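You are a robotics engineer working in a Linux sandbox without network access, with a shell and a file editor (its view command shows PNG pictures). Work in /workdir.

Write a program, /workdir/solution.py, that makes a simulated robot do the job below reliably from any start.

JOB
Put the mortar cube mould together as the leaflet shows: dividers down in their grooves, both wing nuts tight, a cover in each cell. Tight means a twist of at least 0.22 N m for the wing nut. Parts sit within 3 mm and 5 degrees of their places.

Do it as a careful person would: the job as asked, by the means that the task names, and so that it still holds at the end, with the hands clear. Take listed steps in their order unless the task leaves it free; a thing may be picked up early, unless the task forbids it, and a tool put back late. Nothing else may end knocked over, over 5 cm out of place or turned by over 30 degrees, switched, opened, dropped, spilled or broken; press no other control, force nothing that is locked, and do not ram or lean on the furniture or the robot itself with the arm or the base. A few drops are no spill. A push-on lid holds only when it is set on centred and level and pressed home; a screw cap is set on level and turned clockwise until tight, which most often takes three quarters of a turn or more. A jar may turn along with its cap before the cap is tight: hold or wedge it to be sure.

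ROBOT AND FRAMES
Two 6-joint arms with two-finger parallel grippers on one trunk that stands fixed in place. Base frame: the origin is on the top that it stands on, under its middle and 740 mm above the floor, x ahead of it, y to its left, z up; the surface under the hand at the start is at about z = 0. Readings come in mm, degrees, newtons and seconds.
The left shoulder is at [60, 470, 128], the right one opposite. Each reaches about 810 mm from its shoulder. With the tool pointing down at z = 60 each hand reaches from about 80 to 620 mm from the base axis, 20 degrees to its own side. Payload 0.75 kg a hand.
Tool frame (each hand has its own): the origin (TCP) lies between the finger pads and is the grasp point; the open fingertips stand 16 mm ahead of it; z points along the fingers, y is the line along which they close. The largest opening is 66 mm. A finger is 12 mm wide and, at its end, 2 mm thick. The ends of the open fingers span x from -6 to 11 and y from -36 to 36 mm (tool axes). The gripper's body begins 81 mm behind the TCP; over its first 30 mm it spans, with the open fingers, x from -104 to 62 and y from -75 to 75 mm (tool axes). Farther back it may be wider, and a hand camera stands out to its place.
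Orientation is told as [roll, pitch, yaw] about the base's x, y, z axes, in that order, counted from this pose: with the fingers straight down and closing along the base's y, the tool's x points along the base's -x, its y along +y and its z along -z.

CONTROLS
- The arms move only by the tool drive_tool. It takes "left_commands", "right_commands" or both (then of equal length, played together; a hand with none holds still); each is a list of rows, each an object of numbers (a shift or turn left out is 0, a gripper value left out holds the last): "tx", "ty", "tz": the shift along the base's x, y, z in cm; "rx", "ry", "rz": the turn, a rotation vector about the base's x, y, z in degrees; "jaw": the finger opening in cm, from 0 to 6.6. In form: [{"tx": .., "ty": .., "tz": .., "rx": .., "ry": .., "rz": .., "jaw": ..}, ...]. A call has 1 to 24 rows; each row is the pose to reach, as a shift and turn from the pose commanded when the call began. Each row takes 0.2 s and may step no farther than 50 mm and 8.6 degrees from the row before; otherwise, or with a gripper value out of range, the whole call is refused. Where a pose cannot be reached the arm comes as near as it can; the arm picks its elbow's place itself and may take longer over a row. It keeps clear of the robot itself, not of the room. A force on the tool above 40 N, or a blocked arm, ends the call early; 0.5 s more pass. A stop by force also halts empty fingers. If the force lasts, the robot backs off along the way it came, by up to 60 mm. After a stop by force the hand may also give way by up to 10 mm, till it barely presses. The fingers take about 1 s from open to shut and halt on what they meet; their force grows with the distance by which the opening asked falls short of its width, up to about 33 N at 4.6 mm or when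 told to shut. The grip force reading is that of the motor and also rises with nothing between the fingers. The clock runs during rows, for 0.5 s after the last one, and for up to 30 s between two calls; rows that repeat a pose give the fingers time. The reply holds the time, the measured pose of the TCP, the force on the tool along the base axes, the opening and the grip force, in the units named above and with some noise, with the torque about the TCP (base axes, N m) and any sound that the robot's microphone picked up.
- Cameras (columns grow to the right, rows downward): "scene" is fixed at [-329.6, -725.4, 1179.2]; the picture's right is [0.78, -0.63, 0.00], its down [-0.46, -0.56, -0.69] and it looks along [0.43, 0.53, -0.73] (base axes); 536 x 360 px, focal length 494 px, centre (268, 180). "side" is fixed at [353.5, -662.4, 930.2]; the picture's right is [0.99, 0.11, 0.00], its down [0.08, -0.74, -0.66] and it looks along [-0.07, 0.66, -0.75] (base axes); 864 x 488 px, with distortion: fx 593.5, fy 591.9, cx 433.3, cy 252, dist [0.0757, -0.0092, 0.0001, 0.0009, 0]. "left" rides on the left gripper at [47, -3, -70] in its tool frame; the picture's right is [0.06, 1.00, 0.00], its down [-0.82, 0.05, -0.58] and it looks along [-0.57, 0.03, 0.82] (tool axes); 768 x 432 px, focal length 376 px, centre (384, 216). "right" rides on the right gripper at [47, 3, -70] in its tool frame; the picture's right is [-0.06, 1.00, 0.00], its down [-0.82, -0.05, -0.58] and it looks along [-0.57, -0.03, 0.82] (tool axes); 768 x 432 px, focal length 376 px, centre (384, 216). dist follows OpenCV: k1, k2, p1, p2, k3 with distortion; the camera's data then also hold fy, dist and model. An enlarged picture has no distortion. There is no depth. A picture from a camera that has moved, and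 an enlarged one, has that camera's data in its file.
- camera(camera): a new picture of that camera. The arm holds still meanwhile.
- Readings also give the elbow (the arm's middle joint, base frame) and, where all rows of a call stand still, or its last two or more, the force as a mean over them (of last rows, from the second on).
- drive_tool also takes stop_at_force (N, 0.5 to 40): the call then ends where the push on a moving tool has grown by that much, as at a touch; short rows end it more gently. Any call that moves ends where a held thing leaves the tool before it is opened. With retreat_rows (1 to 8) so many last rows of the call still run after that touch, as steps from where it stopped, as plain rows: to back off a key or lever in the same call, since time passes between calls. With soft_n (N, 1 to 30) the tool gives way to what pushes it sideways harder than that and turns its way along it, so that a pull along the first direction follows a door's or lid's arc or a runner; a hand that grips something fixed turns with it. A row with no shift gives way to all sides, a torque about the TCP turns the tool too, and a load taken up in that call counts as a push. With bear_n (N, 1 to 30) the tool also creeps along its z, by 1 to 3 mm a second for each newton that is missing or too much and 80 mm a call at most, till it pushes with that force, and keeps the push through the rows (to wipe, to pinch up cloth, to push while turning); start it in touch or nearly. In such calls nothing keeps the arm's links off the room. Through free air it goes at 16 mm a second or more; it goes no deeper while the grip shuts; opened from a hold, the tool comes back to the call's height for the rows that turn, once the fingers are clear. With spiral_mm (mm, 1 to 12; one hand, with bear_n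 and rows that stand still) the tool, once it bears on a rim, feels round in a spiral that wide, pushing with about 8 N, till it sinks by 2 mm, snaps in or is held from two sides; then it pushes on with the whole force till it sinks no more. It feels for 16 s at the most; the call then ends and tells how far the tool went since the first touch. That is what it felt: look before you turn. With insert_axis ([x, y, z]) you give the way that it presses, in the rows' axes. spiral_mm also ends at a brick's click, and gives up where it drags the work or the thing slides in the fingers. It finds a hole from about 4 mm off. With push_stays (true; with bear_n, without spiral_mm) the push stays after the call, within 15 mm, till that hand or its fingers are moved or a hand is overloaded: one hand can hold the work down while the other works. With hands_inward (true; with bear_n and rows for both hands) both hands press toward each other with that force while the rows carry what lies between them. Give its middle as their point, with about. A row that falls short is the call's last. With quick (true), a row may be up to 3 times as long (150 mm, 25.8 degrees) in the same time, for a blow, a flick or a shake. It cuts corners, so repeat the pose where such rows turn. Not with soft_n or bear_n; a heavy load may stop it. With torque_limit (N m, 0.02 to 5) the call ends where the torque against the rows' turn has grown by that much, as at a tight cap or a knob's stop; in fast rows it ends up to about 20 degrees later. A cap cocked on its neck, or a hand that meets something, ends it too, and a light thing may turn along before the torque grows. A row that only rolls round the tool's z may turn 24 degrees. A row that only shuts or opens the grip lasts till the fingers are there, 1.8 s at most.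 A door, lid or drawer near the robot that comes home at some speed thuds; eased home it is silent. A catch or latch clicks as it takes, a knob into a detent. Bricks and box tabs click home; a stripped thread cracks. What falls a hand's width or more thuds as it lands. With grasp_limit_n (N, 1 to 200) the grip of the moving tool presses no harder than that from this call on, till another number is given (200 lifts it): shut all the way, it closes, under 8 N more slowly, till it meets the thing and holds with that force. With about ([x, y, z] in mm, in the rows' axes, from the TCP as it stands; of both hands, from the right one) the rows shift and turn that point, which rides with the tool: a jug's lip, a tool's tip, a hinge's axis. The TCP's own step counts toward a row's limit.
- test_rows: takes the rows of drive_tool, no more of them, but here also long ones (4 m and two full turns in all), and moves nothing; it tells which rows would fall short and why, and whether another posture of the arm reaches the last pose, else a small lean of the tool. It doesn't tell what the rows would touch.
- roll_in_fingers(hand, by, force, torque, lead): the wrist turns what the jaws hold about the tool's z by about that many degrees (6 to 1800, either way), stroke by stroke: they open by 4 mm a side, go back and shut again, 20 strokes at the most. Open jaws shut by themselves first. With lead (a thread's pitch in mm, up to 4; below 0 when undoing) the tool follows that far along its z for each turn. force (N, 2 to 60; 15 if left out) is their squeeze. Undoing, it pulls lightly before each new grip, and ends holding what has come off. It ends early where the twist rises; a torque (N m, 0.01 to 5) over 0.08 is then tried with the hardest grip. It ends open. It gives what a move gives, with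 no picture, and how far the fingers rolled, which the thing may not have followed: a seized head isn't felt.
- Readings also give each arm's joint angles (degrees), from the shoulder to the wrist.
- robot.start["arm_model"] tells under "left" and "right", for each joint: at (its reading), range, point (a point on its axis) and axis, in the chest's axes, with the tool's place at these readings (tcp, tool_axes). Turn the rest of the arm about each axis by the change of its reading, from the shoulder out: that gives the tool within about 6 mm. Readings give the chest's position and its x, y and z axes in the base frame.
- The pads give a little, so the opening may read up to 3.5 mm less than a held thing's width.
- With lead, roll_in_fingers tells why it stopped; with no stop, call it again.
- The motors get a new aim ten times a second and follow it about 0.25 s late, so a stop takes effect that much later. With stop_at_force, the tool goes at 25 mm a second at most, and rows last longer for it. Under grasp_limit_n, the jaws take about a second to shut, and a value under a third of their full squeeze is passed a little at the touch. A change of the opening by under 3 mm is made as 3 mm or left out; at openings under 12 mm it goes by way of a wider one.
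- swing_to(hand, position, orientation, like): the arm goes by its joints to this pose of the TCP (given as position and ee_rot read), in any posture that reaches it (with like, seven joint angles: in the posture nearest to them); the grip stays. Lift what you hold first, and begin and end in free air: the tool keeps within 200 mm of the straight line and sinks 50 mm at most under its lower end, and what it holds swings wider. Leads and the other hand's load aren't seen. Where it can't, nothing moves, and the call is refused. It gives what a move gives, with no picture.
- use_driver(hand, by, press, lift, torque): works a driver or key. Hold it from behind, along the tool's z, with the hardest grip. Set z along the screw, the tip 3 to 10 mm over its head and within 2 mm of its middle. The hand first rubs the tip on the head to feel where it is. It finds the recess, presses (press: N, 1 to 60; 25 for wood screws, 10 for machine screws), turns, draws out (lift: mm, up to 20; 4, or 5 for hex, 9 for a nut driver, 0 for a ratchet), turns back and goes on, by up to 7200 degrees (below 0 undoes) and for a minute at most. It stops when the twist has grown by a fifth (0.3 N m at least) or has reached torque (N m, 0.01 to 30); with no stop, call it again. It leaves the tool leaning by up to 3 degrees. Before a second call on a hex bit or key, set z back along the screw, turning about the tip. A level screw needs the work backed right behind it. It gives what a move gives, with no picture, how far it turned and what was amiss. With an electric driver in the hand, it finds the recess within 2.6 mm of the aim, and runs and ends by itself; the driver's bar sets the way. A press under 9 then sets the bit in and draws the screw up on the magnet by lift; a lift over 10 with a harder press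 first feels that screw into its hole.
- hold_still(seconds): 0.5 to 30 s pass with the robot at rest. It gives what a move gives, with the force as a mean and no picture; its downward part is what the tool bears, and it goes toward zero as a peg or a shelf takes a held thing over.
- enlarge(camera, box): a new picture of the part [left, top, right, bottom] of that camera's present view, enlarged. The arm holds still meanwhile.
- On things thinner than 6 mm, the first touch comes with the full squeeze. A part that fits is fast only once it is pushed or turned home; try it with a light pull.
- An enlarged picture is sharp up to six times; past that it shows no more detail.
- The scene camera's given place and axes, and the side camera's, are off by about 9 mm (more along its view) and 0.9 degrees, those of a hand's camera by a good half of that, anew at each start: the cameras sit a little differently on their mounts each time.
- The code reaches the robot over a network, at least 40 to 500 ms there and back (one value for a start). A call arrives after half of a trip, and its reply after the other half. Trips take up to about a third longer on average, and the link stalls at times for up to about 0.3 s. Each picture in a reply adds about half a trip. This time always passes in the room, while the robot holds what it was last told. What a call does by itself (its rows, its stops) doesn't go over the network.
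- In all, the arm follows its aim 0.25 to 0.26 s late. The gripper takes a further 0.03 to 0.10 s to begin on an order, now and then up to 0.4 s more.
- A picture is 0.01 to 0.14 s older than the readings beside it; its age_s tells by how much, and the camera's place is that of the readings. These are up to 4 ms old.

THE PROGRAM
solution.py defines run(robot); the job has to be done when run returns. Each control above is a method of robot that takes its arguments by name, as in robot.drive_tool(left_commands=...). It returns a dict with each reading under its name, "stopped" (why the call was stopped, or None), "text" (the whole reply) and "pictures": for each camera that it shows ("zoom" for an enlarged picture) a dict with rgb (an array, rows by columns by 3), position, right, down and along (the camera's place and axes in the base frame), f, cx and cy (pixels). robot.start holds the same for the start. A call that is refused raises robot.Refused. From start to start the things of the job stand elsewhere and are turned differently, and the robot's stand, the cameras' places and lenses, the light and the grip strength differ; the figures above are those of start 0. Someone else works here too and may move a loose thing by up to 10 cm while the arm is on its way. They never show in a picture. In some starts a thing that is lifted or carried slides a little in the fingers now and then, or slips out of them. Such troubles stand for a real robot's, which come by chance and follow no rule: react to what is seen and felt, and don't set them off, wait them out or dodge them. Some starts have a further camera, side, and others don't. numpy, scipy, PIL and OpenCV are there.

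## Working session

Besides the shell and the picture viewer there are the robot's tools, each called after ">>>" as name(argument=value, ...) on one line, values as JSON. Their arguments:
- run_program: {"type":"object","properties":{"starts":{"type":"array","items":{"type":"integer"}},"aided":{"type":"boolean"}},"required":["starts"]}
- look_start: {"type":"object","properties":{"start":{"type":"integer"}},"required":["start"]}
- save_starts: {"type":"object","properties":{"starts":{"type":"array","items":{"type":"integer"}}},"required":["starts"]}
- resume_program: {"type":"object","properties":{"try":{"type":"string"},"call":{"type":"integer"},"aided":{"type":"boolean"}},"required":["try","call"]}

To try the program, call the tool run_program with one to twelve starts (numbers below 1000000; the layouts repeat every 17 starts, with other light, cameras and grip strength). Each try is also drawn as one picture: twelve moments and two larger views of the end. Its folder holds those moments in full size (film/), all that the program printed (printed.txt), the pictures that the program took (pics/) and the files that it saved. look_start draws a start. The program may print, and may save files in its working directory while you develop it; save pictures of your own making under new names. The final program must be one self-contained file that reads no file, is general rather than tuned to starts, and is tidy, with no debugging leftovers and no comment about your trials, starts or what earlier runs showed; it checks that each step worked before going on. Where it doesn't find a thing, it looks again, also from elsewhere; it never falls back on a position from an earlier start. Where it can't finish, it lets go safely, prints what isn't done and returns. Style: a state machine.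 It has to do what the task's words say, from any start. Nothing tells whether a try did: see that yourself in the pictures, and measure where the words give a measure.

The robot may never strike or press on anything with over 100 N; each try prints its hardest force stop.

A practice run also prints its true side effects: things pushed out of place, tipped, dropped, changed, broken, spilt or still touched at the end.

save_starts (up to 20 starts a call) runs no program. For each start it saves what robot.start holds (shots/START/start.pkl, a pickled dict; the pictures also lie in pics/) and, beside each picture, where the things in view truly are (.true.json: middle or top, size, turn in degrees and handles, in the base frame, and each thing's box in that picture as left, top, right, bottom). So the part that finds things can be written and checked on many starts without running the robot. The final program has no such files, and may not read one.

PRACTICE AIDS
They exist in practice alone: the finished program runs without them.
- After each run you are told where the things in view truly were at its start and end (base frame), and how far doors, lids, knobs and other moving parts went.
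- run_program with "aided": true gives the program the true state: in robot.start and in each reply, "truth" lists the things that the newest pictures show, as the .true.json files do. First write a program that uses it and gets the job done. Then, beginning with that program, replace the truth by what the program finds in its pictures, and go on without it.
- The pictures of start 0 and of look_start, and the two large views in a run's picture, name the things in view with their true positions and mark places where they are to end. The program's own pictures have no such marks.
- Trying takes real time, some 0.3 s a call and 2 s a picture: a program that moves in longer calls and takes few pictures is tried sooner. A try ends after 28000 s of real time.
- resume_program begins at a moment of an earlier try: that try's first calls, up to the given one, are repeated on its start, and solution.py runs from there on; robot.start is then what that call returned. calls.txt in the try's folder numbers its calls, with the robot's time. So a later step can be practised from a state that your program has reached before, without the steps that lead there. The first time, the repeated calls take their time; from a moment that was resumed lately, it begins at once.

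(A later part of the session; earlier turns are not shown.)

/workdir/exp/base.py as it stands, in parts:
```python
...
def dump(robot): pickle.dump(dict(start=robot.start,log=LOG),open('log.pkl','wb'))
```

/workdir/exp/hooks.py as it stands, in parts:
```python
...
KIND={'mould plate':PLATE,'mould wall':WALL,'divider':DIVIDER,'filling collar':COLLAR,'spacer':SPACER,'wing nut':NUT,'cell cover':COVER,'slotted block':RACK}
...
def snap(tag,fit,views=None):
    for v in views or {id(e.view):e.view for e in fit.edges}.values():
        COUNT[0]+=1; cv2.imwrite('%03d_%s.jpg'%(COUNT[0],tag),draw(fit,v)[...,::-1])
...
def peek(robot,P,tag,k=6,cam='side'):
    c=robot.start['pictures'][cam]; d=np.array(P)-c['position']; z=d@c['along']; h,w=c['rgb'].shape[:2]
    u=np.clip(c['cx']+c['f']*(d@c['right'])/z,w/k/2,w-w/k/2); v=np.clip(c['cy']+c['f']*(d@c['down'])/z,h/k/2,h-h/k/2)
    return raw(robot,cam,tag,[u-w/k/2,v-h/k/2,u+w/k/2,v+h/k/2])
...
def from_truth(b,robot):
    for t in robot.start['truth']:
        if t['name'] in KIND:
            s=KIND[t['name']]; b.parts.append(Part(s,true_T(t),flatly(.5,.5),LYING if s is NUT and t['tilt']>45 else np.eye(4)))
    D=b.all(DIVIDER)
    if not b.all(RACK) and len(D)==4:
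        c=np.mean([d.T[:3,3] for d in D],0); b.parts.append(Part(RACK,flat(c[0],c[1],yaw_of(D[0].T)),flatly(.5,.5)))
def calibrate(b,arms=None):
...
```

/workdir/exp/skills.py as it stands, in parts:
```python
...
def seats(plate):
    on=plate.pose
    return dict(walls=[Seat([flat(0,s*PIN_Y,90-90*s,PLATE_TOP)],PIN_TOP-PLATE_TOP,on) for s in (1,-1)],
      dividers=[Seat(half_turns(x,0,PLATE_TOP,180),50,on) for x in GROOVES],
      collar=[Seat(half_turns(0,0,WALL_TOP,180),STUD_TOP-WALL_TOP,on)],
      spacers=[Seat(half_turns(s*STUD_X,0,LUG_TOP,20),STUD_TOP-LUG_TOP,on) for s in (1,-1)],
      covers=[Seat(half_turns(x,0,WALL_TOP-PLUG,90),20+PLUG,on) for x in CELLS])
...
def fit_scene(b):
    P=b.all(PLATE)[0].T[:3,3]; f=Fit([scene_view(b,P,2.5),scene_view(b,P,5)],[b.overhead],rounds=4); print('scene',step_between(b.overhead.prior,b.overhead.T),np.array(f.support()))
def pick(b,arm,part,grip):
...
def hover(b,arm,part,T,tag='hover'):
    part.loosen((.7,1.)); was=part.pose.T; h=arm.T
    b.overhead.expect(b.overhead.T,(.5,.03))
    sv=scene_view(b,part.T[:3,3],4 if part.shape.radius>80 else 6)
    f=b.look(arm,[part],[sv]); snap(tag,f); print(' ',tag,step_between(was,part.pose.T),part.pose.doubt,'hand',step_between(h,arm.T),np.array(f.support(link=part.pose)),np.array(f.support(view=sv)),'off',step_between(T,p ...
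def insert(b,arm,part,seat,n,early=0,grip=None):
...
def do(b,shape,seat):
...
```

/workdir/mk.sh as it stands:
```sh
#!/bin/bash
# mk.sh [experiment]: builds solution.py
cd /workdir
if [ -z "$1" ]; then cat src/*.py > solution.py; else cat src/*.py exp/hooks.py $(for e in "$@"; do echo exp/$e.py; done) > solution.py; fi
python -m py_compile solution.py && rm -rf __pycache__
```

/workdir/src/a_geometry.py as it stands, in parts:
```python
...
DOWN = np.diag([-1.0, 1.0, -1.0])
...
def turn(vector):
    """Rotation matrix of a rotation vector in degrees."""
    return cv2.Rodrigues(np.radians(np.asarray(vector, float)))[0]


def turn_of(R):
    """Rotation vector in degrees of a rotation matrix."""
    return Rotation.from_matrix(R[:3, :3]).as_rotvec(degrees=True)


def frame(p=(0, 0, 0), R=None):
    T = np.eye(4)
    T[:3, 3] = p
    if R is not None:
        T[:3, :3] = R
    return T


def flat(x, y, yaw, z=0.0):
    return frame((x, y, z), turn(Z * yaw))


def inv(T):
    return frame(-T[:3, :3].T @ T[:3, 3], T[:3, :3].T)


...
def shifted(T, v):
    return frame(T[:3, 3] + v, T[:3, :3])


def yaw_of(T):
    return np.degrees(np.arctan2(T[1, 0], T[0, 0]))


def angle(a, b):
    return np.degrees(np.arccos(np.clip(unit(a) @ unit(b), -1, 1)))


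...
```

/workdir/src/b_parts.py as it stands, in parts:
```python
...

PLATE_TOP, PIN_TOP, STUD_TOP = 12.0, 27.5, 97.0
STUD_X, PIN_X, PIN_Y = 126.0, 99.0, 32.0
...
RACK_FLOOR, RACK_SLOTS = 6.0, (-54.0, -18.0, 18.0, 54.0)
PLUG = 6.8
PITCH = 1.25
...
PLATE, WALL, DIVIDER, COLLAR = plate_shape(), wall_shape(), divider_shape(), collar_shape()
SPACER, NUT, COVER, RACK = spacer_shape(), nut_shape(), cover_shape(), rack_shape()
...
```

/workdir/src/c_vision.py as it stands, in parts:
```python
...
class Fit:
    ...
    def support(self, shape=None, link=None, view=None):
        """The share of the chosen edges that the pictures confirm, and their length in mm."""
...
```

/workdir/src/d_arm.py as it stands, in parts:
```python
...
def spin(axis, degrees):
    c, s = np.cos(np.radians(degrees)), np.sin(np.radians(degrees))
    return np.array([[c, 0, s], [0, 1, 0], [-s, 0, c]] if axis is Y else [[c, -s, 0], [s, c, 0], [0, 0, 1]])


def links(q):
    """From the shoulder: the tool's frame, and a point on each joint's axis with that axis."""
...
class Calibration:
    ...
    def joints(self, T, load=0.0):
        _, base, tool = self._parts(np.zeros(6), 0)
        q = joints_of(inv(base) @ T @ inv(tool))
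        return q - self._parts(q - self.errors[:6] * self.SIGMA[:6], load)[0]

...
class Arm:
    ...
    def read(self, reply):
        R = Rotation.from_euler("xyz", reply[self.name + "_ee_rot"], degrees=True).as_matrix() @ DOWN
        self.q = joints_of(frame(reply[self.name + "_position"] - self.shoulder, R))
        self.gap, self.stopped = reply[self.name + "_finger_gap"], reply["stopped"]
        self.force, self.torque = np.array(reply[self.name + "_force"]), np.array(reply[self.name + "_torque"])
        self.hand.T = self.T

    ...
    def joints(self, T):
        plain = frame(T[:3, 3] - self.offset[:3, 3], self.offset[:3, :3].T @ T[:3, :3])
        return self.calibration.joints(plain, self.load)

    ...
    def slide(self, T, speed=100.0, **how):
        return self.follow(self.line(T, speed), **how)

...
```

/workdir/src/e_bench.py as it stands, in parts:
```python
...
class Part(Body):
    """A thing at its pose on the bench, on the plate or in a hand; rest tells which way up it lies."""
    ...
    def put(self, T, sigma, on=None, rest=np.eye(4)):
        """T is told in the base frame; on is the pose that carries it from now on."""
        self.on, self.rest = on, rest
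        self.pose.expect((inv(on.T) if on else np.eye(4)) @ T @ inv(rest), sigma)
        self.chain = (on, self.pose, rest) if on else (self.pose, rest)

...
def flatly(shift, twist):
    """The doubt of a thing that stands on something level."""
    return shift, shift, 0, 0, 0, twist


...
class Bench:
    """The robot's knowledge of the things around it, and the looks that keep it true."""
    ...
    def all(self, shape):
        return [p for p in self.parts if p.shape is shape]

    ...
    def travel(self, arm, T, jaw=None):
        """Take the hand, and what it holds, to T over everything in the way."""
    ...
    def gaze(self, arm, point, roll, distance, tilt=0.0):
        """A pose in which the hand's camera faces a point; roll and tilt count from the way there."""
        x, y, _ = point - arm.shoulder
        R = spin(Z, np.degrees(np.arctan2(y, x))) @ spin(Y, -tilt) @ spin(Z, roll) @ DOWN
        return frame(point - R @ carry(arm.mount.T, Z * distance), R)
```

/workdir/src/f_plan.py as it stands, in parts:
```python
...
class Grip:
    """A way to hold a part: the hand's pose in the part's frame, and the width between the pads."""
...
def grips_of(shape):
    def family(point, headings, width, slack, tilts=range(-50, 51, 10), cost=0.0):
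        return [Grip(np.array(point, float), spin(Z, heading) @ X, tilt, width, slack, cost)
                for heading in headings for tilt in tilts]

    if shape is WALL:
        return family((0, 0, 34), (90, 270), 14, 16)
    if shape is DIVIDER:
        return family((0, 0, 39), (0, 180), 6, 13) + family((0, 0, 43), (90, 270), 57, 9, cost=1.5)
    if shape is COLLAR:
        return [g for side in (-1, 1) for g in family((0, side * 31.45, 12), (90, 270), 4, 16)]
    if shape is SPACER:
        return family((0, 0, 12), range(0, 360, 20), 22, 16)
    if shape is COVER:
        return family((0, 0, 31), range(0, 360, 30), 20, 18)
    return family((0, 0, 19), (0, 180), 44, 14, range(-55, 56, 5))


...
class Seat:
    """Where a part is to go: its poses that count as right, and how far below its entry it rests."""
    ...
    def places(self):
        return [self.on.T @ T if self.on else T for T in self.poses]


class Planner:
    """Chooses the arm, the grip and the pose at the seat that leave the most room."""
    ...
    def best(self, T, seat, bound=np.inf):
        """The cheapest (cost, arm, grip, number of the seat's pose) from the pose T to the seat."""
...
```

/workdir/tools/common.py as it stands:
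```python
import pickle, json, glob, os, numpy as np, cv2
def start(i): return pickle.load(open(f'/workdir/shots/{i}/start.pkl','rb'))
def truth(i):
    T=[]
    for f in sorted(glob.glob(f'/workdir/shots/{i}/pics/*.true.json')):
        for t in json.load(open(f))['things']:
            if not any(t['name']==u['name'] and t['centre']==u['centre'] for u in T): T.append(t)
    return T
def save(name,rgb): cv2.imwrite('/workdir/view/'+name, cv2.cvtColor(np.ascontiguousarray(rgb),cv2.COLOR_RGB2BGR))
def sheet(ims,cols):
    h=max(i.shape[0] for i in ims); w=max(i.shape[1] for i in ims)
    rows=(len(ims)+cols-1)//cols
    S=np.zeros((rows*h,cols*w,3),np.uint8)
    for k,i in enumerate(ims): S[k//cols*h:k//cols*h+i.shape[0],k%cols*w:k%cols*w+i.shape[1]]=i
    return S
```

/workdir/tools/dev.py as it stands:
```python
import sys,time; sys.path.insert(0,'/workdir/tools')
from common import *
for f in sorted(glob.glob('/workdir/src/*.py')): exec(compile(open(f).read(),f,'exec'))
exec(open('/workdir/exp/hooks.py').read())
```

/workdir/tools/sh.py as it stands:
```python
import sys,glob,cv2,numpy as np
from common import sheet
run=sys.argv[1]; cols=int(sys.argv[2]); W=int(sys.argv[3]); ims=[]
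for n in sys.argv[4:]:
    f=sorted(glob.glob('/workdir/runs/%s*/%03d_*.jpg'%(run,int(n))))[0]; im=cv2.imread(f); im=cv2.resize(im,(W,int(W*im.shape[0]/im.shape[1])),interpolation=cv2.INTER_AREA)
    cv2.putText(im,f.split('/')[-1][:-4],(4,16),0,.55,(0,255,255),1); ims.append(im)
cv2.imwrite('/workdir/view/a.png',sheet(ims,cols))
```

```bash
cd /workdir/tools; cat > /tmp/l.py <<'E'
import sys; sys.path.insert(0,'/workdir/tools')
from common import *
for i in range(17):
    T=truth(i); 
    print(i,[ (t['name'][:3] if t['name']!='mould plate' else 'PL',*[int(c) for c in t['centre'][:2]],int(t['yaw']),t['tilt']) for t in T if t['name'] in('wing nut','mould plate','spacer')])
E
python /tmp/l.py; ls ../runs/011_start5 | head -20; ls ../runs/011_start5/* | wc -l; tail -5 ../runs/011_start5/calls.txt; ls ../runs/005_start2 | head; ls ../runs/003_start2 | head -30
```

```text
0 [('PL', 352, 115, -90, 0), ('spa', 266, -26, 116, 0), ('spa', 472, -130, -40, 0), ('win', 151, 59, -149, 90), ('win', 416, -89, -52, 90)]
1 [('PL', 369, 120, -86, 0), ('spa', 376, -92, 32, 0), ('spa', 268, -266, -82, 0), ('win', 254, -29, 92, 90), ('win', 252, 167, 74, 90)]
2 [('PL', 345, 42, 88, 0), ('spa', 230, 215, 120, 0), ('spa', 186, -112, -54, 0), ('win', 242, -32, -150, 90), ('win', 189, 114, 159, 90)]
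3 [('PL', 321, 56, -87, 0), ('spa', 116, -14, -102, 0), ('spa', 448, 9, 2, 0), ('win', 466, 61, 47, 90), ('win', 451, -51, -85, 90)]
4 [('PL', 352, 124, -94, 0), ('spa', 225, 178, 157, 0), ('spa', 132, -141, 23, 0), ('win', 336, -78, -112, 90), ('win', 205, -16, 116, 90)]
5 [('PL', 350, 113, -88, 0), ('spa', 65, 225, 165, 0), ('spa', 256, -289, -63, 0), ('win', 111, 33, -1, 90), ('win', 180, -32, -66, 90)]
6 [('PL', 333, 138, -82, 0), ('spa', 127, 29, -107, 0), ('spa', 400, -81, -84, 0), ('win', 212, 80, -55, 90), ('win', 272, -60, 21, 90)]
7 [('PL', 349, 77, -91, 0), ('spa', 258, 12, -58, 0), ('spa', 279, -287, 119, 0), ('win', 478, -38, -87, 90), ('win', 194, 35, -4, 90)]
8 [('PL', 263, 241, -170, 0), ('spa', 178, 111, 111, 0), ('spa', 508, -91, -169, 0), ('win', 142, 17, 149, 90), ('win', 366, -76, 139, 90)]
9 [('PL', 358, 43, -91, 0), ('spa', 257, 35, -97, 0), ('spa', 156, -131, 86, 0), ('win', 234, -89, -16, 90), ('win', 423, -280, -31, 90)]
10 [('PL', 212, 165, 173, 0), ('spa', 411, 126, 7, 0), ('spa', 362, -243, 44, 0), ('win', 217, -146, 84, 90), ('win', 298, -265, 147, 90)]
11 [('PL', 324, 127, -91, 0), ('spa', 421, 183, -98, 0), ('spa', 149, -2, -8, 0), ('win', 176, 144, -39, 90), ('win', 208, -24, 55, 90)]
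12 [('PL', 352, 65, -90, 0), ('spa', 298, -124, 38, 0), ('spa', 162, -90, 140, 0), ('win', 468, 145, -36, 90), ('win', 505, -206, 103, 90)]
13 [('PL', 360, 67, -93, 0), ('spa', 138, 89, 56, 0), ('spa', 256, -29, -142, 0), ('win', 371, -155, 114, 90), ('win', 221, 119, -104, 90)]
14 [('PL', 213, 44, 1, 0), ('spa', 144, 202, 150, 0), ('spa', 397, -35, 90, 0), ('win', 225, -53, -2, 90), ('win', 493, 221, -94, 90)]
15 [('PL', 359, 66, -88, 0), ('spa', 226, -30, 153, 0), ('spa', 502, -125, -53, 0), ('win', 131, -122, -145, 90), ('win', 196, -117, -138, 90)]
16 [('PL', 308, 121, -95, 0), ('spa', 499, 162, 18, 0), ('spa', 170, -77, -47, 0), ('win', 412, -41, -109, 90), ('win', 170, 29, 43, 90)]
001_pre.jpg
002_held.jpg
003_hover.jpg
004_hover.jpg
005_hover.jpg
006_hover.jpg
007_down.jpg
008_down.jpg
009_after.jpg
010_pre.jpg
011_held.jpg
012_hover.jpg
013_hover.jpg
014_hover.jpg
015_hover.jpg
016_down.jpg
017_down.jpg
018_after.jpg
019_pre.jpg
020_held.jpg
399
392 742.0 s enlarge
393 742.3 s camera
394 744.4 s drive_tool
395 747.3 s drive_tool
396 747.5 s camera
calls.txt
film
film.png
log.pkl
pics
printed.txt
solution.py
calls.txt
film
film.png
log.pkl
pics
printed.txt
solution.py
```

```bash
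cd /workdir; cat exp/e3.py | head -45; cat tools/t4.py | head -40; ls runs/011_start5/pics | head; ls runs/011_start5/pics | wc -l; head -c 1500 runs/011_start5/pics/$(ls runs/011_start5/pics | grep json | head -1)
```

```text
class Both:
    def __init__(s,robot):
        s.r=robot; s.q={h:ik(np.array(robot.start[h+'_position']),rpy(robot.start[h+'_ee_rot']),sd) for h,sd in (('left',1),('right',-1))}; s.log=[]
    def play(s,rows,tag,**kw):
        cmd={}
        for h,sd in (('left',1),('right',-1)):
            p0,Ra=fk(s.q[h],sd); out=[]
            for row in rows:
                p,R=fk(row[h],sd); out.append(dict(zip(('tx','ty','tz','rx','ry','rz'),map(float,np.r_[(p-p0)/10,lg(R@Ra.T)]))))
            cmd[h+'_commands']=out
        r=s.r.drive_tool(**cmd,**kw); s.q={h:v.copy() for h,v in rows[-1].items()}; s.note(r,tag)
    def note(s,r,tag): s.log.append(dict(tag=tag,q={h:v.copy() for h,v in s.q.items()},r={k:v for k,v in r.items() if k!='text'}))
    def go(s,q,tag,n=None):
        n=n or int(np.ceil(max(np.abs(q[h]-s.q[h]).max() for h in q)/3))
        q0=s.q
        rows=[{h:q0[h]+(q[h]-q0[h])*(k+1)/n for h in q} for k in range(n)]
        for k in range(0,n,24): s.play(rows[k:k+24],tag)
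def run(robot):
    B=Both(robot)
    for step in ():
        p0,Ra=fk(B.q['right'],-1); rows=[]
        for k in range(1,7):
            p,R=fk(B.q['right']+[k*step,0,0,0,0,0],-1); rows.append(dict(zip(('tx','ty','tz','rx','ry','rz'),map(float,np.r_[(p-p0)/10,lg(R@Ra.T)]))))
        print(step,robot.test_rows(right_commands=rows)['text'][:300])
    for name,(x,y,z) in (('far',(400,120,160)),('near',(280,260,160))):
        c={h:ik(np.array([x,y*sd,z],float),pose(-60*sd),sd) for h,sd in (('left',1),('right',-1))}
        B.go(c,name+' go')
        for k in range(12): B.go(c,name+' zero',1)
        for k in range(4): B.note(robot.hold_still(seconds=10),name+' hold')
        sg=np.array([1,1,-1,1,1,1])
        for a in list(np.arange(1,19))+list(np.arange(17,-19,-1))+list(np.arange(-17,1)):
            B.go({h:c[h]+a*0.15*sg for h in c},name+' stair',1)
        for k in range(8): B.note(robot.hold_still(seconds=2),name+' creep')
        for k in range(3): B.note(robot.hold_still(seconds=15),name+' creep')
        for off in (1.5,-1.5,.5,0):
            B.go({h:c[h]+off for h in c},name+' pre',2); A=np.array([.7,1.4,-1.2,1.1,1.1,.9])
            B.play([{h:c[h]+off+A*(1-k/26)*(-1)**(k//2)*(k<23) for h in c} for k in range(24)],name+' dither')
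            B.note(robot.hold_still(seconds=5),name+' after')
    pickle.dump(B.log,open('log.pkl','wb'))
from dev import *
exec(open('/workdir/exp/base.py').read()); exec(open('/workdir/exp/kin.py').read())
from scipy.optimize import least_squares
R=pickle.load(open('/tmp/t3.pkl','rb'))
def joints(q,sd):
    q=np.radians(q); c,s=np.cos,np.sin
    Rz=lambda a:np.array([[c(a),-s(a),0],[s(a),c(a),0],[0,0,1]]); Ry=lambda a:np.array([[c(a),0,s(a)],[0,1,0],[-s(a),0,c(a)]])
    o=np.array([60,470*sd,128.]); A=Rz(q[0])@Ry(q[1]); e=o+A@[59.57,0,300.04]; B=A@Ry(q[2]); w=e+B@[0,0,300]; C=B@Rz(q[3]); Rr=C@Ry(q[4])@Rz(q[5])
    return np.array([o,o,e,w,w,w]),np.array([Z,A[:,1],A[:,1],B[:,2],C[:,1],Rr[:,2]]),Rr
def feats(q,sd,e):
    O,A,Rr=joints(q,sd); p=O[3]+Rr[:,2]*199.75
    J=np.r_[np.radians(np.cross(A,p-O)).T,A.T]
    ms=[(0.8,O[0]*.35+O[2]*.65,2),(0.75,O[2]*.45+O[3]*.55,3),(0.8,O[3]+Rr@[-12,0,85],6)]
    tau=np.array([sum(m*9.81*np.cross(c-O[j],-Z)@A[j]/1000 for m,c,k in ms if j<k) for j in range(6)])
    F={}
    F['off']=J*3; F['grav']=J*tau*[0,1,1,1,1,1]; F['scale']=J*(q-[-45*sd,0,90,0,85,0])/50
    F['sin']=np.c_[J*np.sin(np.radians(q)),J*np.cos(np.radians(q))]; F['sin2']=np.c_[J*np.sin(np.radians(2*q)),J*np.cos(np.radians(2*q))]*.5
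    F['base']=np.c_[np.eye(6)[:,:3]*5,np.r_[np.radians(np.cross(np.eye(3),p-O[0])).T,np.eye(3)]*.5]
    F['basexy']=np.eye(6)[:,:2]*5
    F['mount']=np.block([[Rr*2,0*Rr],[0*Rr,Rr*.5]]); F['len']=np.r_[np.c_[unit(O[2]-O[0]),unit(O[3]-O[2])]*3,np.zeros((3,2))]
    F['fric']=J*np.tanh(e/.3)*.3
    return F,tau
for h,sd in (('left',1),('right',-1)):
    H=[x for x in R['H'] if x['h']==h and x['sup'][0]>.6]
    Fs=[];ys=[];qs=[]
    for x in H:
        r=x['move']['reply']; q=jq(r,h); q2=ik(np.array(r[h+'_position']),rpy(r[h+'_ee_rot']),sd)
        if q2 is None: continue
        q=(q+q2)/2; qc=ik(x['move']['p']+([0,0,0] if sd>0 else [15,0,0]),x['move']['R'],sd)
        if qc is None: qc=q
        q0=q+(np.array([-.4,-1.85,2.2,-1.8,-3.9,2.5]) if sd>0 else 0)
        p,Rr=fk(q0,sd); Fs.append(feats(q,sd,q-qc-[0,.7,0,0,0,0])[0]); qs.append(q)
        ys.append(np.r_[x['true'][:3,3]-p,lg(x['true'][:3,:3]@Rr.T)])
    y=np.array(ys); W=1/np.array([.3,.3,.3,.1,.1,.1])
    for use in ('off','off mount','off mount grav','off mount grav basexy','off mount grav base','off mount grav scale','off mount grav sin','off mount grav base len','off mount grav base scale','off mount grav base sin','off mount grav base sin sin2','off mount grav base fric','off mount grav base sin fric'):
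        A=np.array([np.hstack([F[k] for k in use.split()]) for F in Fs]); res=[]
        for i in range(len(y)):
            m=np.arange(len(y))!=i; a=(A[m]*W[:,None]).reshape(-1,A.shape[2]); x=np.linalg.solve(a.T@a+np.eye(a.shape[1]),a.T@(y[m]*W).ravel()); res.append(y[i]-A[i]@x)
        print(h,use.ljust(32),np.std(res,0))
        if use in('off mount grav base','off mount grav base fric'): print(x)
000_left.json
000_left.png
000_right.json
000_right.png
000_scene.json
000_scene.png
000_side.json
000_side.png
002_left.json
002_left.png
270
{"position": [288.4, 397.0, 365.4], "right": [-0.0581, 0.9983, 0.005], "down": [0.8229, 0.0451, 0.5663], "along": [0.5652, 0.0371, -0.8241], "f": 376.4, "cx": 384.0, "cy": 216.0, "age_s": 0.084}
```

```bash
cd /workdir; sed -i 's/^PLATE_TOP, PIN_TOP, STUD_TOP = 12.0/PLATE_TOP, PIN_TOP, STUD_TOP = 14.0/; s/^PLUG = 6.8/PLUG = 6.0/' src/b_parts.py
cat >> exp/hooks.py <<'E'
SHAPES={s.name:s for s in KIND.values()}
def state(b):
    return dict(arms=[(a.calibration.errors,a.calibration.spread,a.calibration.sightings,a.mount.T,a.aim,a.jaw) for a in b.arms],over=b.overhead.T,
      parts=[(p.shape.name,p.T,p.rest,p.fitted) for p in b.parts])
def restore(b,s):
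    for a,(e,sp,si,m,aim,jaw) in zip(b.arms,s['arms']):
        a.calibration.errors,a.calibration.spread,a.calibration.sightings=e,sp,si; a.mount.T=m; a.aim=aim; a.jaw=jaw; a.hand.T=a.T
    b.overhead.T=s['over']
    for n,T,rest,fitted in s['parts']:
        b.parts.append(Part(SHAPES[n],T,flatly(.5,.5),rest)); b.parts[-1].fitted=fitted
    pl=b.all(PLATE)[0]
    for p in b.parts:
        if p.fitted: p.put(p.T,(.3,.3),pl.pose)
def keep(view):
    LOG.append(dict(pic=dict(rgb=view.rgb,f=view.f,cx=view.centre[0]+.5,cy=view.centre[1]+.5),T=view.T,bodies=[(x.shape.name,x.T) for x in view.bodies],screens=[(x.shape.name,x.T) for x in view.screens]))
E
cat > exp/e7.py <<'E'
def probe(b,arm,T,tag):
    a=links(arm.aim)[0]; q=arm.joints(T); rows=[]
    for s in np.linspace(0,1,5)[1:]:
        P=links(arm.aim+s*(q-arm.aim))[0]; rows.append(dict(zip(("tx","ty","tz","rx","ry","rz"),map(float,np.r_[(P[:3,3]-a[:3,3])/10,turn_of(P[:3,:3]@a[:3,:3].T)]))))
    r=b.robot.test_rows(**{arm.name+'_commands':rows}); print(tag,q,{k:v for k,v in r.items() if k not in('truth',) and not k.startswith(('left_','right_','chest'))})
def stand(b,nut,spot):
    seat=Seat([flat(*spot,a) for a in range(0,360,15)],5)
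    cost,arm,grip,n=Planner(b,nut).best(nut.T,seat); print('nut',cost,arm and arm.name,grip and angle(grip.T[:3,2],-Z),n)
    if arm is None: return
    for other in b.arms:
        if other is not arm and abs(other.q[0])>10: b.travel(other,b.gaze(other,np.array([500,470*other.side,0]),0,400))
    pick(b,arm,nut,grip); peek(b.robot,nut.T[:3,3],'held')
    hand=lambda z:shifted(seat.places()[n],Z*z)@inv(inv(arm.T)@nut.T)
    b.travel(arm,hand(25)); hover(b,arm,nut,seat.places()[n]); arm.slide(hand(0),20,relax=False,free=False); peek(b.robot,nut.T[:3,3],'down'); T=nut.T; print(' down',T[:3,3],arm.force)
    arm.grip(grip.opening); arm.held=None; nut.put(flat(T[0,3],T[1,3],yaw_of(T)),flatly(2,5)); arm.slide(arm.T@frame(-Z*45),60); f=b.look(arm,[nut]); snap('stood',f); print(' stood',nut.T[:3,3],f.support(link=nut.pose))
def run(robot):
    import os; print(os.getcwd(),os.path.exists('/workdir/mk.sh'),os.listdir('.'))
    b=Bench(robot); from_truth(b,robot)
    L=b.arms[0]
    for x,y in ((65,300),(65,225),(65,150),(90,42),(120,42),(60,100)):
        for yaw in (0,180): probe(b,L,frame((x,y,15),spin(Z,-90+yaw*.9)@DOWN),(x,y,yaw))
    old=b.look
    def look(arm,*a,**k):
        f=old(arm,*a,**k)
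        for v in {id(e.view):e.view for e in f.edges}.values(): keep(v)
        return f
    b.look=look
    calibrate(b); fit_scene(b); S=seats(b.all(PLATE)[0])
    for s in S['walls']: do(b,WALL,s)
    for nut,spot in zip(b.all(NUT),((230,-60),(200,100))): stand(b,nut,spot)
    for s in S['dividers']: do(b,DIVIDER,s)
    for s in S['collar']: do(b,COLLAR,s)
    for s in S['spacers']: do(b,SPACER,s)
    for a in b.arms: b.travel(a,b.gaze(a,np.array([500,470*a.side,0]),0,400),66)
    pickle.dump(state(b),open('state.pkl','wb')); pickle.dump(LOG,open('log.pkl','wb'))
E
python - <<'E'
import re
s=open('/workdir/src/f_plan.py').read()
s=s.replace("return family((0, 0, 19), (0, 180), 44, 14, range(-55, 56, 5))","return [Grip(np.array([0, 0, 19.0]) + 2.5 * turn(c * t) @ Z, c, t, 44, 14, 0) for c in (X, -X) for t in range(-55, 56, 5)]")
open('/workdir/src/f_plan.py','w').write(s)
E
cat > /tmp/t.py <<'E'
import sys; sys.path.insert(0,'/workdir/tools')
from dev import *
exec(open('/workdir/exp/skills.py').read())
class Rb: pass
r=Rb(); r.start=start(2); r.start['truth']=truth(2); b=Bench(r); from_truth(b,r)
for p in b.parts: print(p.shape.name,p.T[:3,3])
for nut,spot in zip(b.all(NUT),((230,-60),(200,100))):
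    seat=Seat([flat(*spot,a) for a in range(0,360,15)],5); t=time.time()
    cost,arm,grip,n=Planner(b,nut).best(nut.T,seat); print('nut',cost,arm and arm.name,grip and angle(grip.T[:3,2],-Z),n,time.time()-t)
E
OMP_NUM_THREADS=1 python /tmp/t.py
```

```text
plate [345.  42.   0.]
wall [493. 240.   0.]
wall [475. -25.   0.]
divider [231. 402.   6.]
divider [243. 368.   6.]
divider [255. 334.   6.]
divider [267. 300.   6.]
collar [ 391. -209.    0.]
spacer [230. 215.   0.]
spacer [ 186. -112.    0.]
cover [403. 310.   0.]
cover [269. 485.   0.]
cover [448. 521.   0.]
wing nut [248.   -42.39   9.  ]
wing nut [184.7 102.8   9. ]
rack [249. 351.   0.]
nut inf None None None 0.23821759223937988
nut 8.526771097214676 left 54.99999999999999 4 0.23849010467529297
```

```bash
cd /workdir; python - <<'E'
s=open('/workdir/exp/e7.py').read()
s=s.replace("seat=Seat([flat(*spot,a) for a in range(0,360,15)],5)","seat=Seat([flat(*spot,a,9*np.sin(np.radians(20)))@frame(R=turn(X*t)) for a in range(0,360,15) for t in (-20,20)],5)")
open('/workdir/exp/e7.py','w').write(s)
s=open('/tmp/t.py').read()
s=s.replace("seat=Seat([flat(*spot,a) for a in range(0,360,15)],5)","seat=Seat([flat(*spot,a,9*np.sin(np.radians(20)))@frame(R=turn(X*t)) for a in range(0,360,15) for t in (-20,20)],5)")
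open('/tmp/t.py','w').write(s)
E
OMP_NUM_THREADS=1 python /tmp/t.py | tail -2; ./mk.sh skills e7
```

```text
nut 5.56537607883397 right 50.0 11 0.4059433937072754
nut 6.3544221583819676 left 54.99999999999999 9 0.4568824768066406
```

>>> run_program(starts=[2], aided=true)

```text
start 2: the program ran to its end; ended at 559 s after 311 calls; force stops 0; side effects: none; picture: runs/012_start2/film.png
truly, at the start (base frame, mm): mould plate middle [345.0, 42.0, 49.0], turned 88.0 degrees; mould wall middle [493.0, 240.0, 25.0], turned -100.0 degrees; mould wall middle [475.0, -25.0, 25.0], turned 87.0 degrees; divider middle [231.0, 402.0, 31.0], turned -71.0 degrees; divider middle [243.0, 368.0, 31.0], turned -71.0 degrees; divider middle [255.0, 334.0, 31.0], turned -71.0 degrees; divider middle [267.0, 300.0, 31.0], turned -71.0 degrees; filling collar middle [391.0, -209.0, 10.0], turned 169.0 degrees; spacer middle [230.0, 215.0, 10.0], turned 120.0 degrees; spacer middle [186.0, -112.0, 10.0], turned -54.0 degrees; cell cover middle [403.0, 310.0, 20.0], turned 8.0 degrees; cell cover middle [269.0, 485.0, 20.0], turned -111.0 degrees; cell cover middle [448.0, 521.0, 20.0], turned -17.0 degrees; wing nut middle [242.0, -32.0, 9.0], turned -150.0 degrees; wing nut middle [189.0, 114.0, 9.0], turned 159.0 degrees; pier brick middle [438.0, -359.0, 17.0], turned 93.0 degrees
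truly, at the end (base frame, mm): mould plate middle [345.0, 42.0, 49.0], turned 88.0 degrees; mould wall middle [313.0, 42.0, 39.0], turned 88.0 degrees; mould wall middle [475.0, -25.0, 25.0], turned 87.0 degrees; divider middle [348.0, 125.0, 39.0], turned -92.0 degrees; divider middle [360.0, 70.0, 43.0], turned -90.0 degrees; divider middle [345.0, 13.0, 39.0], turned 88.0 degrees; divider middle [343.0, -43.0, 39.0], turned 88.0 degrees; filling collar middle [344.0, 42.0, 78.0], turned 88.0 degrees; spacer middle [230.0, 215.0, 10.0], turned 120.0 degrees; spacer middle [341.0, -84.0, 84.0], turned 170.0 degrees; cell cover middle [403.0, 310.0, 20.0], turned 8.0 degrees; cell cover middle [269.0, 485.0, 20.0], turned -111.0 degrees; cell cover middle [448.0, 521.0, 20.0], turned -17.0 degrees; wing nut middle [242.0, -32.0, 9.0], turned -150.0 degrees; wing nut middle [161.0, 152.0, 8.0], turned 81.0 degrees; arch brick middle [250.0, -490.0, 28.0], turned -86.0 degrees
 -0.57] [0.34 0.25 0.18 0.26 0.4  0.13] hand [ 0.12 -0.02 -0.06  0.05  0.22  0.05] [  0.84 145.37] [   0.76 1210.  ] off [ 0.15  1.03 -0.74 -0.4  -0.07 -0.46]
  after [ 0.59  0.45 -0.55 -0.85  0.47 -0.36] [  0.82 122.03]
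collar right cost 1.2 w 4 tilt 10 plan 0.2s
 look [-1.85  0.62  0.    0.    0.    0.01] [  0.93 575.69]
 at [-0.45 -0.02 -0.03] 0.13932834909479425
 gap 3.4 miss [-0.45  0.08 -0.14] 0.1392193748029663
 F [ 5.3  4.3 -1.2]
 held [-0.78  0.   -0.94 -0.55  0.09  0.04] [0.66 0.08 0.18 0.27 0.26 0.06] [  0.88 370.39] gap 3.4
  hover [ 0.24 -0.06 -0.12  0.13  0.37 -0.07] [0.29 0.06 0.11 0.19 0.16 0.05] hand [-2.76 -1.71  0.19 -0.21  1.07 -0.25] [  0.7  701.18] [   0.66 1366.22] off [-3.08  2.86 42.94 -0.18 -1.35  0.15]
  hover [ 1.06  0.13  0.3   0.53  0.1  -0.03] [0.19 0.06 0.1  0.17 0.12 0.05] hand [ 3.62 -0.01 -0.92  0.11 -0.64  0.18] [  0.71 728.51] [   0.64 1542.77] off [ 4.65  0.41 42.95  0.74  0.52  0.02]
  entry [-0.08  0.12 33.33  0.28  0.    0.12]
  in [-0.25  0.16 25.39  0.08 -0.14 -0.32] [7.5 9.6 2.9]
  down [ 1.34  0.05  1.78 -0.46 -0.47  0.22] [ 3.4  7.1 12.6]
  down [ 2.29  0.56 -0.25 -2.1  -1.14 -0.54] [0.27 0.08 0.13 0.3  0.2  0.05] hand [-4.3  -0.13 -0.1   0.04  0.96  0.04] [  0.49 717.16] [   0.59 1295.13] off [-0.3   0.73  0.93 -2.5  -2.57 -0.37]
  after [-2.44 -0.6   4.5  -6.3  -1.01 -0.31] [  0.86 600.77]
no plan spacer
spacer right cost 1.1 w 22 tilt 0 plan 5.5s
 look [ 0.42 -2.47  0.    0.    0.    0.  ] [  0.83 140.92]
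 at [0.59 1.97 1.29] 0.3777351719846777
 gap 20.9 miss [0.39 2.15 1.27] 0.3573871185619188
 F [2.8 6.5 0.1]
 held [-0.76  1.05  1.16  0.75  0.69 -0.  ] [0.11 0.13 0.25 0.35 0.34 3.  ] [  0.95 128.44] gap 20.9
  hover [-0.06  0.02  0.13  0.2   0.11 -0.  ] [0.1  0.12 0.23 0.34 0.31 3.  ] hand [-0.45  3.37  0.59  0.52 -0.74  0.18] [  0.95 128.1 ] [   0.71 1186.36] off [-2.47 -0.54 38.41  0.68  0.05 -0.2 ]
  hover [-0.01 -0.    0.01  0.02  0.02 -0.  ] [0.1  0.13 0.23 0.34 0.32 3.  ] hand [-0.33  0.22 -0.05 -0.   -0.11 -0.16] [  0.95 128.09] [   0.72 1133.06] off [ 0.38  0.46 30.17  0.22 -0.14  0.05]
  entry [-0.24 -0.17 29.02  0.06  0.15 -0.26]
  in [-0.02  0.22 16.38  0.12  0.05 -0.24] [2.2 2.  4.7]
  down [-0.39 -0.28 -2.03 -0.16  0.3  -0.08] [ 2.   2.4 11.1]
  down [ 0.02  0.08 -0.19 -0.21 -0.11 -0.  ] [0.2  0.28 0.28 0.66 0.54 3.  ] hand [ 0.33 -0.45  0.4   0.13 -0.4   0.47] [ 0.89 90.58] [  0.66 887.29] off [ 0.12 -0.05 -2.63  0.02  0.34 -0.54]
  after [-0.6   0.14  3.38 -0.24  3.89 -0.01] [  0.72 124.55]
```

```bash
cd /workdir; head -c 9000 runs/012_start2/printed.txt; ls runs/012_start2/*.jpg | xargs -n1 basename | head -40 | tr '\n' ' '
```

```text
/workdir/runs/012_start2 True ['.link', 'solution.py', 'printed.txt', 'pics']
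(65, 300, 0) [-88.32 -18.22 154.51   0.    43.7    1.68] {'stopped': None, 'text': "left hand would fall short: row 4 (row 4: the arm would meet the robot's body; short by 63.0 mm and 16.0 degrees; no clear posture reaches the last pose from here; it does with the tool turned by [0.0, 15.0, 0.0] degrees about the base axes)", 'left hand would fall short': "row 4 (row 4: the arm would meet the robot's body; short by 63.0 mm and 16.0 degrees; no clear posture reaches the last pose from here; it does with the tool turned by [0.0, 15.0, 0.0] degrees about the base axes)", 'pictures': {}}
(65, 300, 180) [ -88.32  -18.22  154.51    0.     43.7  -160.32] {'stopped': None, 'text': "left hand would fall short: row 4 (row 4: the arm would meet the robot's body; short by 61.0 mm and 12.0 degrees; no clear posture reaches the last pose from here; it does with the tool turned by [5.0, 14.0, 0.0] degrees about the base axes)", 'left hand would fall short': "row 4 (row 4: the arm would meet the robot's body; short by 61.0 mm and 12.0 degrees; no clear posture reaches the last pose from here; it does with the tool turned by [5.0, 14.0, 0.0] degrees about the base axes)", 'pictures': {}}
(65, 225, 0) [-88.83  -4.15 140.43   0.    43.72   1.17] {'stopped': None, 'text': "left hand would fall short: row 4 (row 4: the arm would meet the robot's body; short by 71.0 mm and 17.0 degrees; no clear posture reaches the last pose from here; it does with the tool turned by [0.0, 30.0, 0.0] degrees about the base axes)", 'left hand would fall short': "row 4 (row 4: the arm would meet the robot's body; short by 71.0 mm and 17.0 degrees; no clear posture reaches the last pose from here; it does with the tool turned by [0.0, 30.0, 0.0] degrees about the base axes)", 'pictures': {}}
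(65, 225, 180) [ -88.83   -4.15  140.43    0.     43.72 -160.83] {'stopped': None, 'text': "left hand would fall short: row 4 (row 4: the arm would meet the robot's body; short by 70.0 mm and 13.0 degrees; no clear posture reaches the last pose from here; it does with the tool turned by [-14.0, 27.0, 0.0] degrees about the base axes)", 'left hand would fall short': "row 4 (row 4: the arm would meet the robot's body; short by 70.0 mm and 13.0 degrees; no clear posture reaches the last pose from here; it does with the tool turned by [-14.0, 27.0, 0.0] degrees about the base axes)", 'pictures': {}}
(65, 150, 0) [-89.1    7.63 124.88   0.    47.49   0.9 ] {'stopped': None, 'text': "left hand would fall short: row 4 (row 4: the arm would meet the robot's body; short by 84.0 mm and 17.0 degrees; no clear posture reaches the last pose from here; it does with the tool turned by [0.0, 30.0, 0.0] degrees about the base axes)", 'left hand would fall short': "row 4 (row 4: the arm would meet the robot's body; short by 84.0 mm and 17.0 degrees; no clear posture reaches the last pose from here; it does with the tool turned by [0.0, 30.0, 0.0] degrees about the base axes)", 'pictures': {}}
(65, 150, 180) [ -89.1     7.63  124.88    0.     47.49 -161.1 ] {'stopped': None, 'text': "left hand would fall short: row 4 (row 4: the arm would meet the robot's body; short by 84.0 mm and 14.0 degrees; no clear posture reaches the last pose from here; it does with the tool turned by [-14.0, 27.0, 0.0] degrees about the base axes)", 'left hand would fall short': "row 4 (row 4: the arm would meet the robot's body; short by 84.0 mm and 14.0 degrees; no clear posture reaches the last pose from here; it does with the tool turned by [-14.0, 27.0, 0.0] degrees about the base axes)", 'pictures': {}}
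(90, 42, 0) [-85.99  24.13  98.72   0.    57.15   4.01] {'stopped': None, 'text': "left hand would fall short: row 4 (row 4: the arm would meet the robot's body; short by 83.0 mm and 14.0 degrees; no clear posture reaches the last pose from here; it does with the tool turned by [0.0, 30.0, 0.0] degrees about the base axes)", 'left hand would fall short': "row 4 (row 4: the arm would meet the robot's body; short by 83.0 mm and 14.0 degrees; no clear posture reaches the last pose from here; it does with the tool turned by [0.0, 30.0, 0.0] degrees about the base axes)", 'pictures': {}}
(90, 42, 180) [ -85.99   24.13   98.72    0.     57.15 -157.99] {'stopped': None, 'text': "left hand would fall short: row 4 (row 4: the arm would meet the robot's body; short by 83.0 mm and 11.0 degrees; no clear posture reaches the last pose from here; it does with the tool turned by [-14.0, 27.0, 0.0] degrees about the base axes)", 'left hand would fall short': "row 4 (row 4: the arm would meet the robot's body; short by 83.0 mm and 11.0 degrees; no clear posture reaches the last pose from here; it does with the tool turned by [-14.0, 27.0, 0.0] degrees about the base axes)", 'pictures': {}}
(120, 42, 0) [-82.02  24.62  97.88   0.    57.5    7.98] {'stopped': None, 'text': "left hand would fall short: row 4 (row 4: the arm would meet the robot's body; short by 50.0 mm and 9.0 degrees; no clear posture reaches the last pose from here; it does with the tool turned by [0.0, 15.0, 0.0] degrees about the base axes)", 'left hand would fall short': "row 4 (row 4: the arm would meet the robot's body; short by 50.0 mm and 9.0 degrees; no clear posture reaches the last pose from here; it does with the tool turned by [0.0, 15.0, 0.0] degrees about the base axes)", 'pictures': {}}
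(120, 42, 180) [ -82.02   24.62   97.88    0.     57.5  -154.02] {'stopped': None, 'text': "left hand would fall short: row 4 (row 4: the arm would meet the robot's body; short by 49.0 mm and 7.0 degrees; no clear posture reaches the last pose from here; it does with the tool turned by [-7.0, 13.0, 0.0] degrees about the base axes)", 'left hand would fall short': "row 4 (row 4: the arm would meet the robot's body; short by 49.0 mm and 7.0 degrees; no clear posture reaches the last pose from here; it does with the tool turned by [-7.0, 13.0, 0.0] degrees about the base axes)", 'pictures': {}}
(60, 100, 0) [-90.    15.11 113.54   0.    51.35  -0.  ] {'stopped': None, 'text': "left hand would fall short: row 4 (row 4: the arm would meet the robot's body; short by 102.0 mm and 19.0 degrees; no clear posture reaches the last pose from here; it does with the tool turned by [0.0, 30.0, 0.0] degrees about the base axes)", 'left hand would fall short': "row 4 (row 4: the arm would meet the robot's body; short by 102.0 mm and 19.0 degrees; no clear posture reaches the last pose from here; it does with the tool turned by [0.0, 30.0, 0.0] degrees about the base axes)", 'pictures': {}}
(60, 100, 180) [ -90.     15.11  113.54    0.     51.35 -162.  ] {'stopped': None, 'text': "left hand would fall short: row 4 (row 4: the arm would meet the robot's body; short by 101.0 mm and 15.0 degrees; no clear posture reaches the last pose from here; it does with the tool turned by [-14.0, 27.0, 0.0] degrees about the base axes)", 'left hand would fall short': "row 4 (row 4: the arm would meet the robot's body; short by 101.0 mm and 15.0 degrees; no clear posture reaches the last pose from here; it does with the tool turned by [-14.0, 27.0, 0.0] degrees about the base axes)", 'pictures': {}}
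left mount [ 1.44  2.92 -3.43  0.05  0.16 -0.49] [0.22 0.23 0.14 0.16 0.13 0.06] [  0.95 552.77]
left miss [-0.49  0.19  1.67 -0.1   0.4  -0.13] fix [-0.18 -8.45 -1.54  1.92 -3.62  2.87] [   0.79 5489.35] 0.7s
left miss [ 0.64 -1.41 -1.07 -0.25 -0.09 -0.02] fix [ 4.79  1.95  6.76  0.42 -0.44 -0.06] [   0.82 4967.39] 0.7s
left miss [-1.37  1.4   0.33  0.09 -0.21  0.3 ] fix [-0.65  0.48 -1.36  0.02 -0.48  0.01] [   0.89 4214.28] 0.6s
left miss [ 0.15 -1.08 -3.54  0.51  0.1  -0.22] fix [-0.19  0.81  0.16  0.34 -0.11  0.17] [   0.88 3973.8 ] 0.6s
left miss [-0.13  0.47  3.75 -0.12 -0.72  0.04] fix [-1.11 -0.93 -0.16 -0.04  0.12 -0.05] [   0.78 2474.16] 0.6s
left miss [-1.02 -0.33 -3.09  0.73  0.45 -0.01] fix [-0.46  0.47  0.36  0.01 -0.    0.14] [   0.88 2760.8 ] 0.6s
left miss [ 1.68  2.21 -1.27 -0.38  0.37 -0.01] fix [-0.15  0.02  0.39  0.08 -0.15 -0.01] [   0.77 3270.84] 0.7s
right mount [ 1.91  2.46  1.89 -0.07 -0.03  0.43] [0.21 0.21 0.13 0.16 0.13 0.06] [  0.99 540.44]
right miss [-0.6  -0.79  1.91  0.1   0.4   0.25] fix [-3.89 -3.98  0.11  3.36 -0.77  1.94] [   0.9  3623.03] 0.5s
right miss [ 0.26  0.67 -1.49 -0.02 -0.25 -0.22] fix [ 1.83 -1.73  0.52  0.   -0.29 -0.02] [   0.9  3411.97] 0.5s
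right miss [ 0.49 -0.24  0.06  0.11 -0.15  0.12] fix [ 0.18 -0.15  0.2  -0.05 -0.02  0.07] [   0.8  4119.58] 0.6s
right miss [-0.34  0.94  0.21 -0.06  0.34 -0.37] fix [-0.09 -0.17  0.2  -0.17 -0.14  0.04] [   0.77 4275.74] 0.7s
right miss [ 1.55  0.88 -1.14  0.13  0.25  0.31] fix [ 0.18 -0.   -0.15 -0.1   0.02  0.04] [   0.91 2778.7 ] 0.5s
right miss [ 0.57 -0.05  1.64  0.1  -0.26 -0.08] fix [ 0.31  1.34 -0.25  0.12  0.01  0.08] [   0.86 2885.2 ] 0.6s
right miss [ 1.14 -0.1  -0.41 -0.09  0.11  0.02] fix [-0.77  0.41  0.2   0.04  0.13 -0.07] [   0001_pre.jpg 002_held.jpg 003_hover.jpg 004_hover.jpg 005_hover.jpg 006_hover.jpg 007_down.jpg 008_down.jpg 009_after.jpg 010_pre.jpg 011_held.jpg 012_held.jpg 013_hover.jpg 014_hover.jpg 015_down.jpg 016_stood.jpg 017_pre.jpg 018_held.jpg 019_held.jpg 020_hover.jpg 021_hover.jpg 022_down.jpg 023_stood.jpg 024_pre.jpg 025_held.jpg 026_hover.jpg 027_hover.jpg 028_hover.jpg 029_hover.jpg 030_down.jpg 031_down.jpg 032_after.jpg 033_pre.jpg 034_held.jpg 035_hover.jpg 036_hover.jpg 037_hover.jpg 038_hover.jpg 039_down.jpg 040_down.jpg xargs: basename: terminated by signal 13
```

```bash
cd /workdir; tail -c +9000 runs/012_start2/printed.txt | head -50; cd tools; python sh.py 012 4 480 10 11 12 13 15 16 17 18 19 20 22 23
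```

```text
0.95 1985.3 ] 0.6s
scene [ -0.91 -14.37   0.69   0.05   0.55   0.26] [   0.85 6735.12]
wall left cost 0.7 w 14 tilt 0 plan 0.1s
 look [ 1.39 -0.16  0.    0.    0.   -0.31] [  0.96 335.41]
 at [0.53 0.23 0.51] 0.31799917366700936
 gap 13.7 miss [0.53 0.13 0.51] 0.3177876091933965
 F [ 2.9 -1.1 -5. ]
 held [-0.17 -0.11  0.05  0.31  0.03  0.18] [0.2  0.26 0.22 0.31 0.14 0.04] [  0.93 253.51] gap 13.7
  hover [ 0.17 -0.1   0.23 -0.17 -0.13 -0.08] [0.15 0.14 0.17 0.17 0.11 0.04] hand [-0.76  0.94  1.04  0.42  1.12 -0.28] [  0.89 487.55] [   0.79 1485.91] off [-0.52 -1.01 20.83 -0.5  -0.7   0.46]
  hover [-0.04 -0.04 -0.02 -0.03  0.   -0.01] [0.15 0.14 0.17 0.16 0.1  0.04] hand [-0.16  0.   -0.12  0.1  -0.05  0.01] [  0.88 495.21] [   0.78 1546.21] off [ 0.86  0.31 18.9   0.17 -0.12 -0.04]
  entry [ 1.02  0.09 15.19  0.07 -0.13 -0.  ]
  in [-0.78 -0.28  5.08 -0.03 -0.14  0.04] [ 2.1 -2.3  3.9]
  down [-0.73 -0.75  0.29 -0.05 -0.04 -0.04] [ 5.9 -9.9 14.2]
  down [-0.11 -0.06 -0.12 -0.16  0.2  -0.05] [0.15 0.14 0.17 0.16 0.11 0.04] hand [ 0.18 -0.    0.19  0.04  0.05 -0.08] [  0.9  488.17] [   0.78 1687.35] off [-0.62 -0.78 -0.02 -0.17  0.11 -0.01]
  after [-0.81 -0.49 -0.02  0.32  0.   -0.12] [  0.94 331.21]
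no plan wall
nut 5.432751050573713 right 50.0 11
 look [0. 0. 0. 0. 0. 0.] [0. 0.]
 at [  2.37  -2.27 -95.97] 2.785972411540357
 gap 0.0 miss [  2.64  -2.1  -93.58] 2.641019007576553
 F [1.6 6.5 1.8]
 held [-1.28  0.31  0.7  -5.15  1.64 -1.83] [0.63 0.25 0.37 0.72 2.03 0.73] [ 0.38 44.61] gap 0.0
  hover [ 0.88 -0.15 -0.41 -1.39  0.75 -1.39] [0.39 0.18 0.33 0.52 1.13 0.5 ] hand [-0.12  0.27  2.08  0.25  0.13  0.02] [ 0.42 33.73] [  0.77 572.4 ] off [ 39.28   5.09  69.48  -7.04 -53.04 -64.2 ]
 down [257.95 -27.2   76.27] [ 3.9 18.7  0.2]
 stood [257.66 -27.05   0.  ] (0.38389822502512727, 18.429524801510752)
nut 6.319377626525479 left 54.99999999999999 9
 look [ 0.2   0.    0.34  0.   -0.64 -0.  ] [  0.71 248.  ]
 at [-0.93  0.43 -0.15] 0.23576779380968735
 gap 43.0 miss [-1.02  0.34 -0.25] 0.23094408648755702
 F [-0.7 -0.1 -4.6]
 held [ 0.23  0.32  0.44 -0.52 -2.47  1.35] [0.1  0.13 0.29 0.28 0.39 0.26] [  0.71 222.99] gap 43.0
  hover [ 0.    0.24  0.31  0.85  0.1  -0.08] [0.09 0.12 0.26 0.27 0.35 0.24] hand [-0.91  0.34 -1.71  0.15  0.23  0.02] [  0.74 223.3 ] [  0.95 539.28] off [44.04 40.73 77.84  3.07 11.67 14.05]
 down [211.97 142.59  91.07] [0.2 1.7 1.4]
 stood [211.98 143.63   0.  ] (0.15099704402966344, 280.0329752708911)
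divider left cost 1.7 w 6 tilt 20 plan 0.5s
 look [-0.62 -0.25  0.    0.    0.   -0.13] [  0.55 132.88]
 at [-0.27 -0.2  -0.49] 0.19113717671335897
 gap 5.5 miss [-0.38 -0.   -0.6 ] 0.1910007572617965
 F [ 5.8 -1.6 -2.1]
 held [ 0.05 -0.76 -1.06 -0.38 -0.01  0.34] [1.56 1.35 0.46 1.85 1.8  0.21] [  0.6  126.06] gap 5.5
  hover [-0.11 -0.05 -0.12 -0.24 -0.05 -0.33] [1.09 0.86 0.32 1.18 1.26 0.19] hand [-0.27  0.07  0.82  0.07 -0.06 -0.03] [  0.83 126.45] [  0.77 330.78] off [-1.02  1.49 62.1  -0.35  0.05 -0.38]
  hover [-0.02  0.16  0.25 -0.09 -0.02 -0.05] [0.77 0.59 0.28 0.8  0.89 0.19] hand [ 0.13  0.17  0.12  0.06 -0.01 -0.03] [  0.82 126.09] [  0.69 352.08] off [ 0.62 -0.29 52.16 -0.1  -0.27 -0.21]
  entry [ 0.68  0.12 52.35  0.01 -0.27 -0.08]
  in [-0.95 -0.61 46.91 -0.21  0.39 -0.25] [  9.6 -25.3   5.1]
  entry [ 0.37  0.03 51.99  0.01  0.02  0.13]
  in [-0.01 -0.48 42.37 -0.07  0.02  0.09] [ 0.  -0.5  3.2]
  down [-0.76 -1.22 -0.34 -0.25  0.24  0.25] [ 2.6 -7.5  6.4]
  down [0.03 0.07 0.2  0.19 0.12 0.07] [0.58 0.49 0.27 0.67 0.66 0.19] hand [-0.43  0.15  0.32 -0.05 -0.1  -0.07] [  0.81 128.07] [  0.62 317.74] off [-0.93 -0.77 -0.59  0.03  0.43  0.37]
  after [-0.32 -0.58 -0.77  0.51 -0.28  0.23] [  0.85 126.02]
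divider left cost 0.9 w 6 tilt 0 plan 0.4s
```

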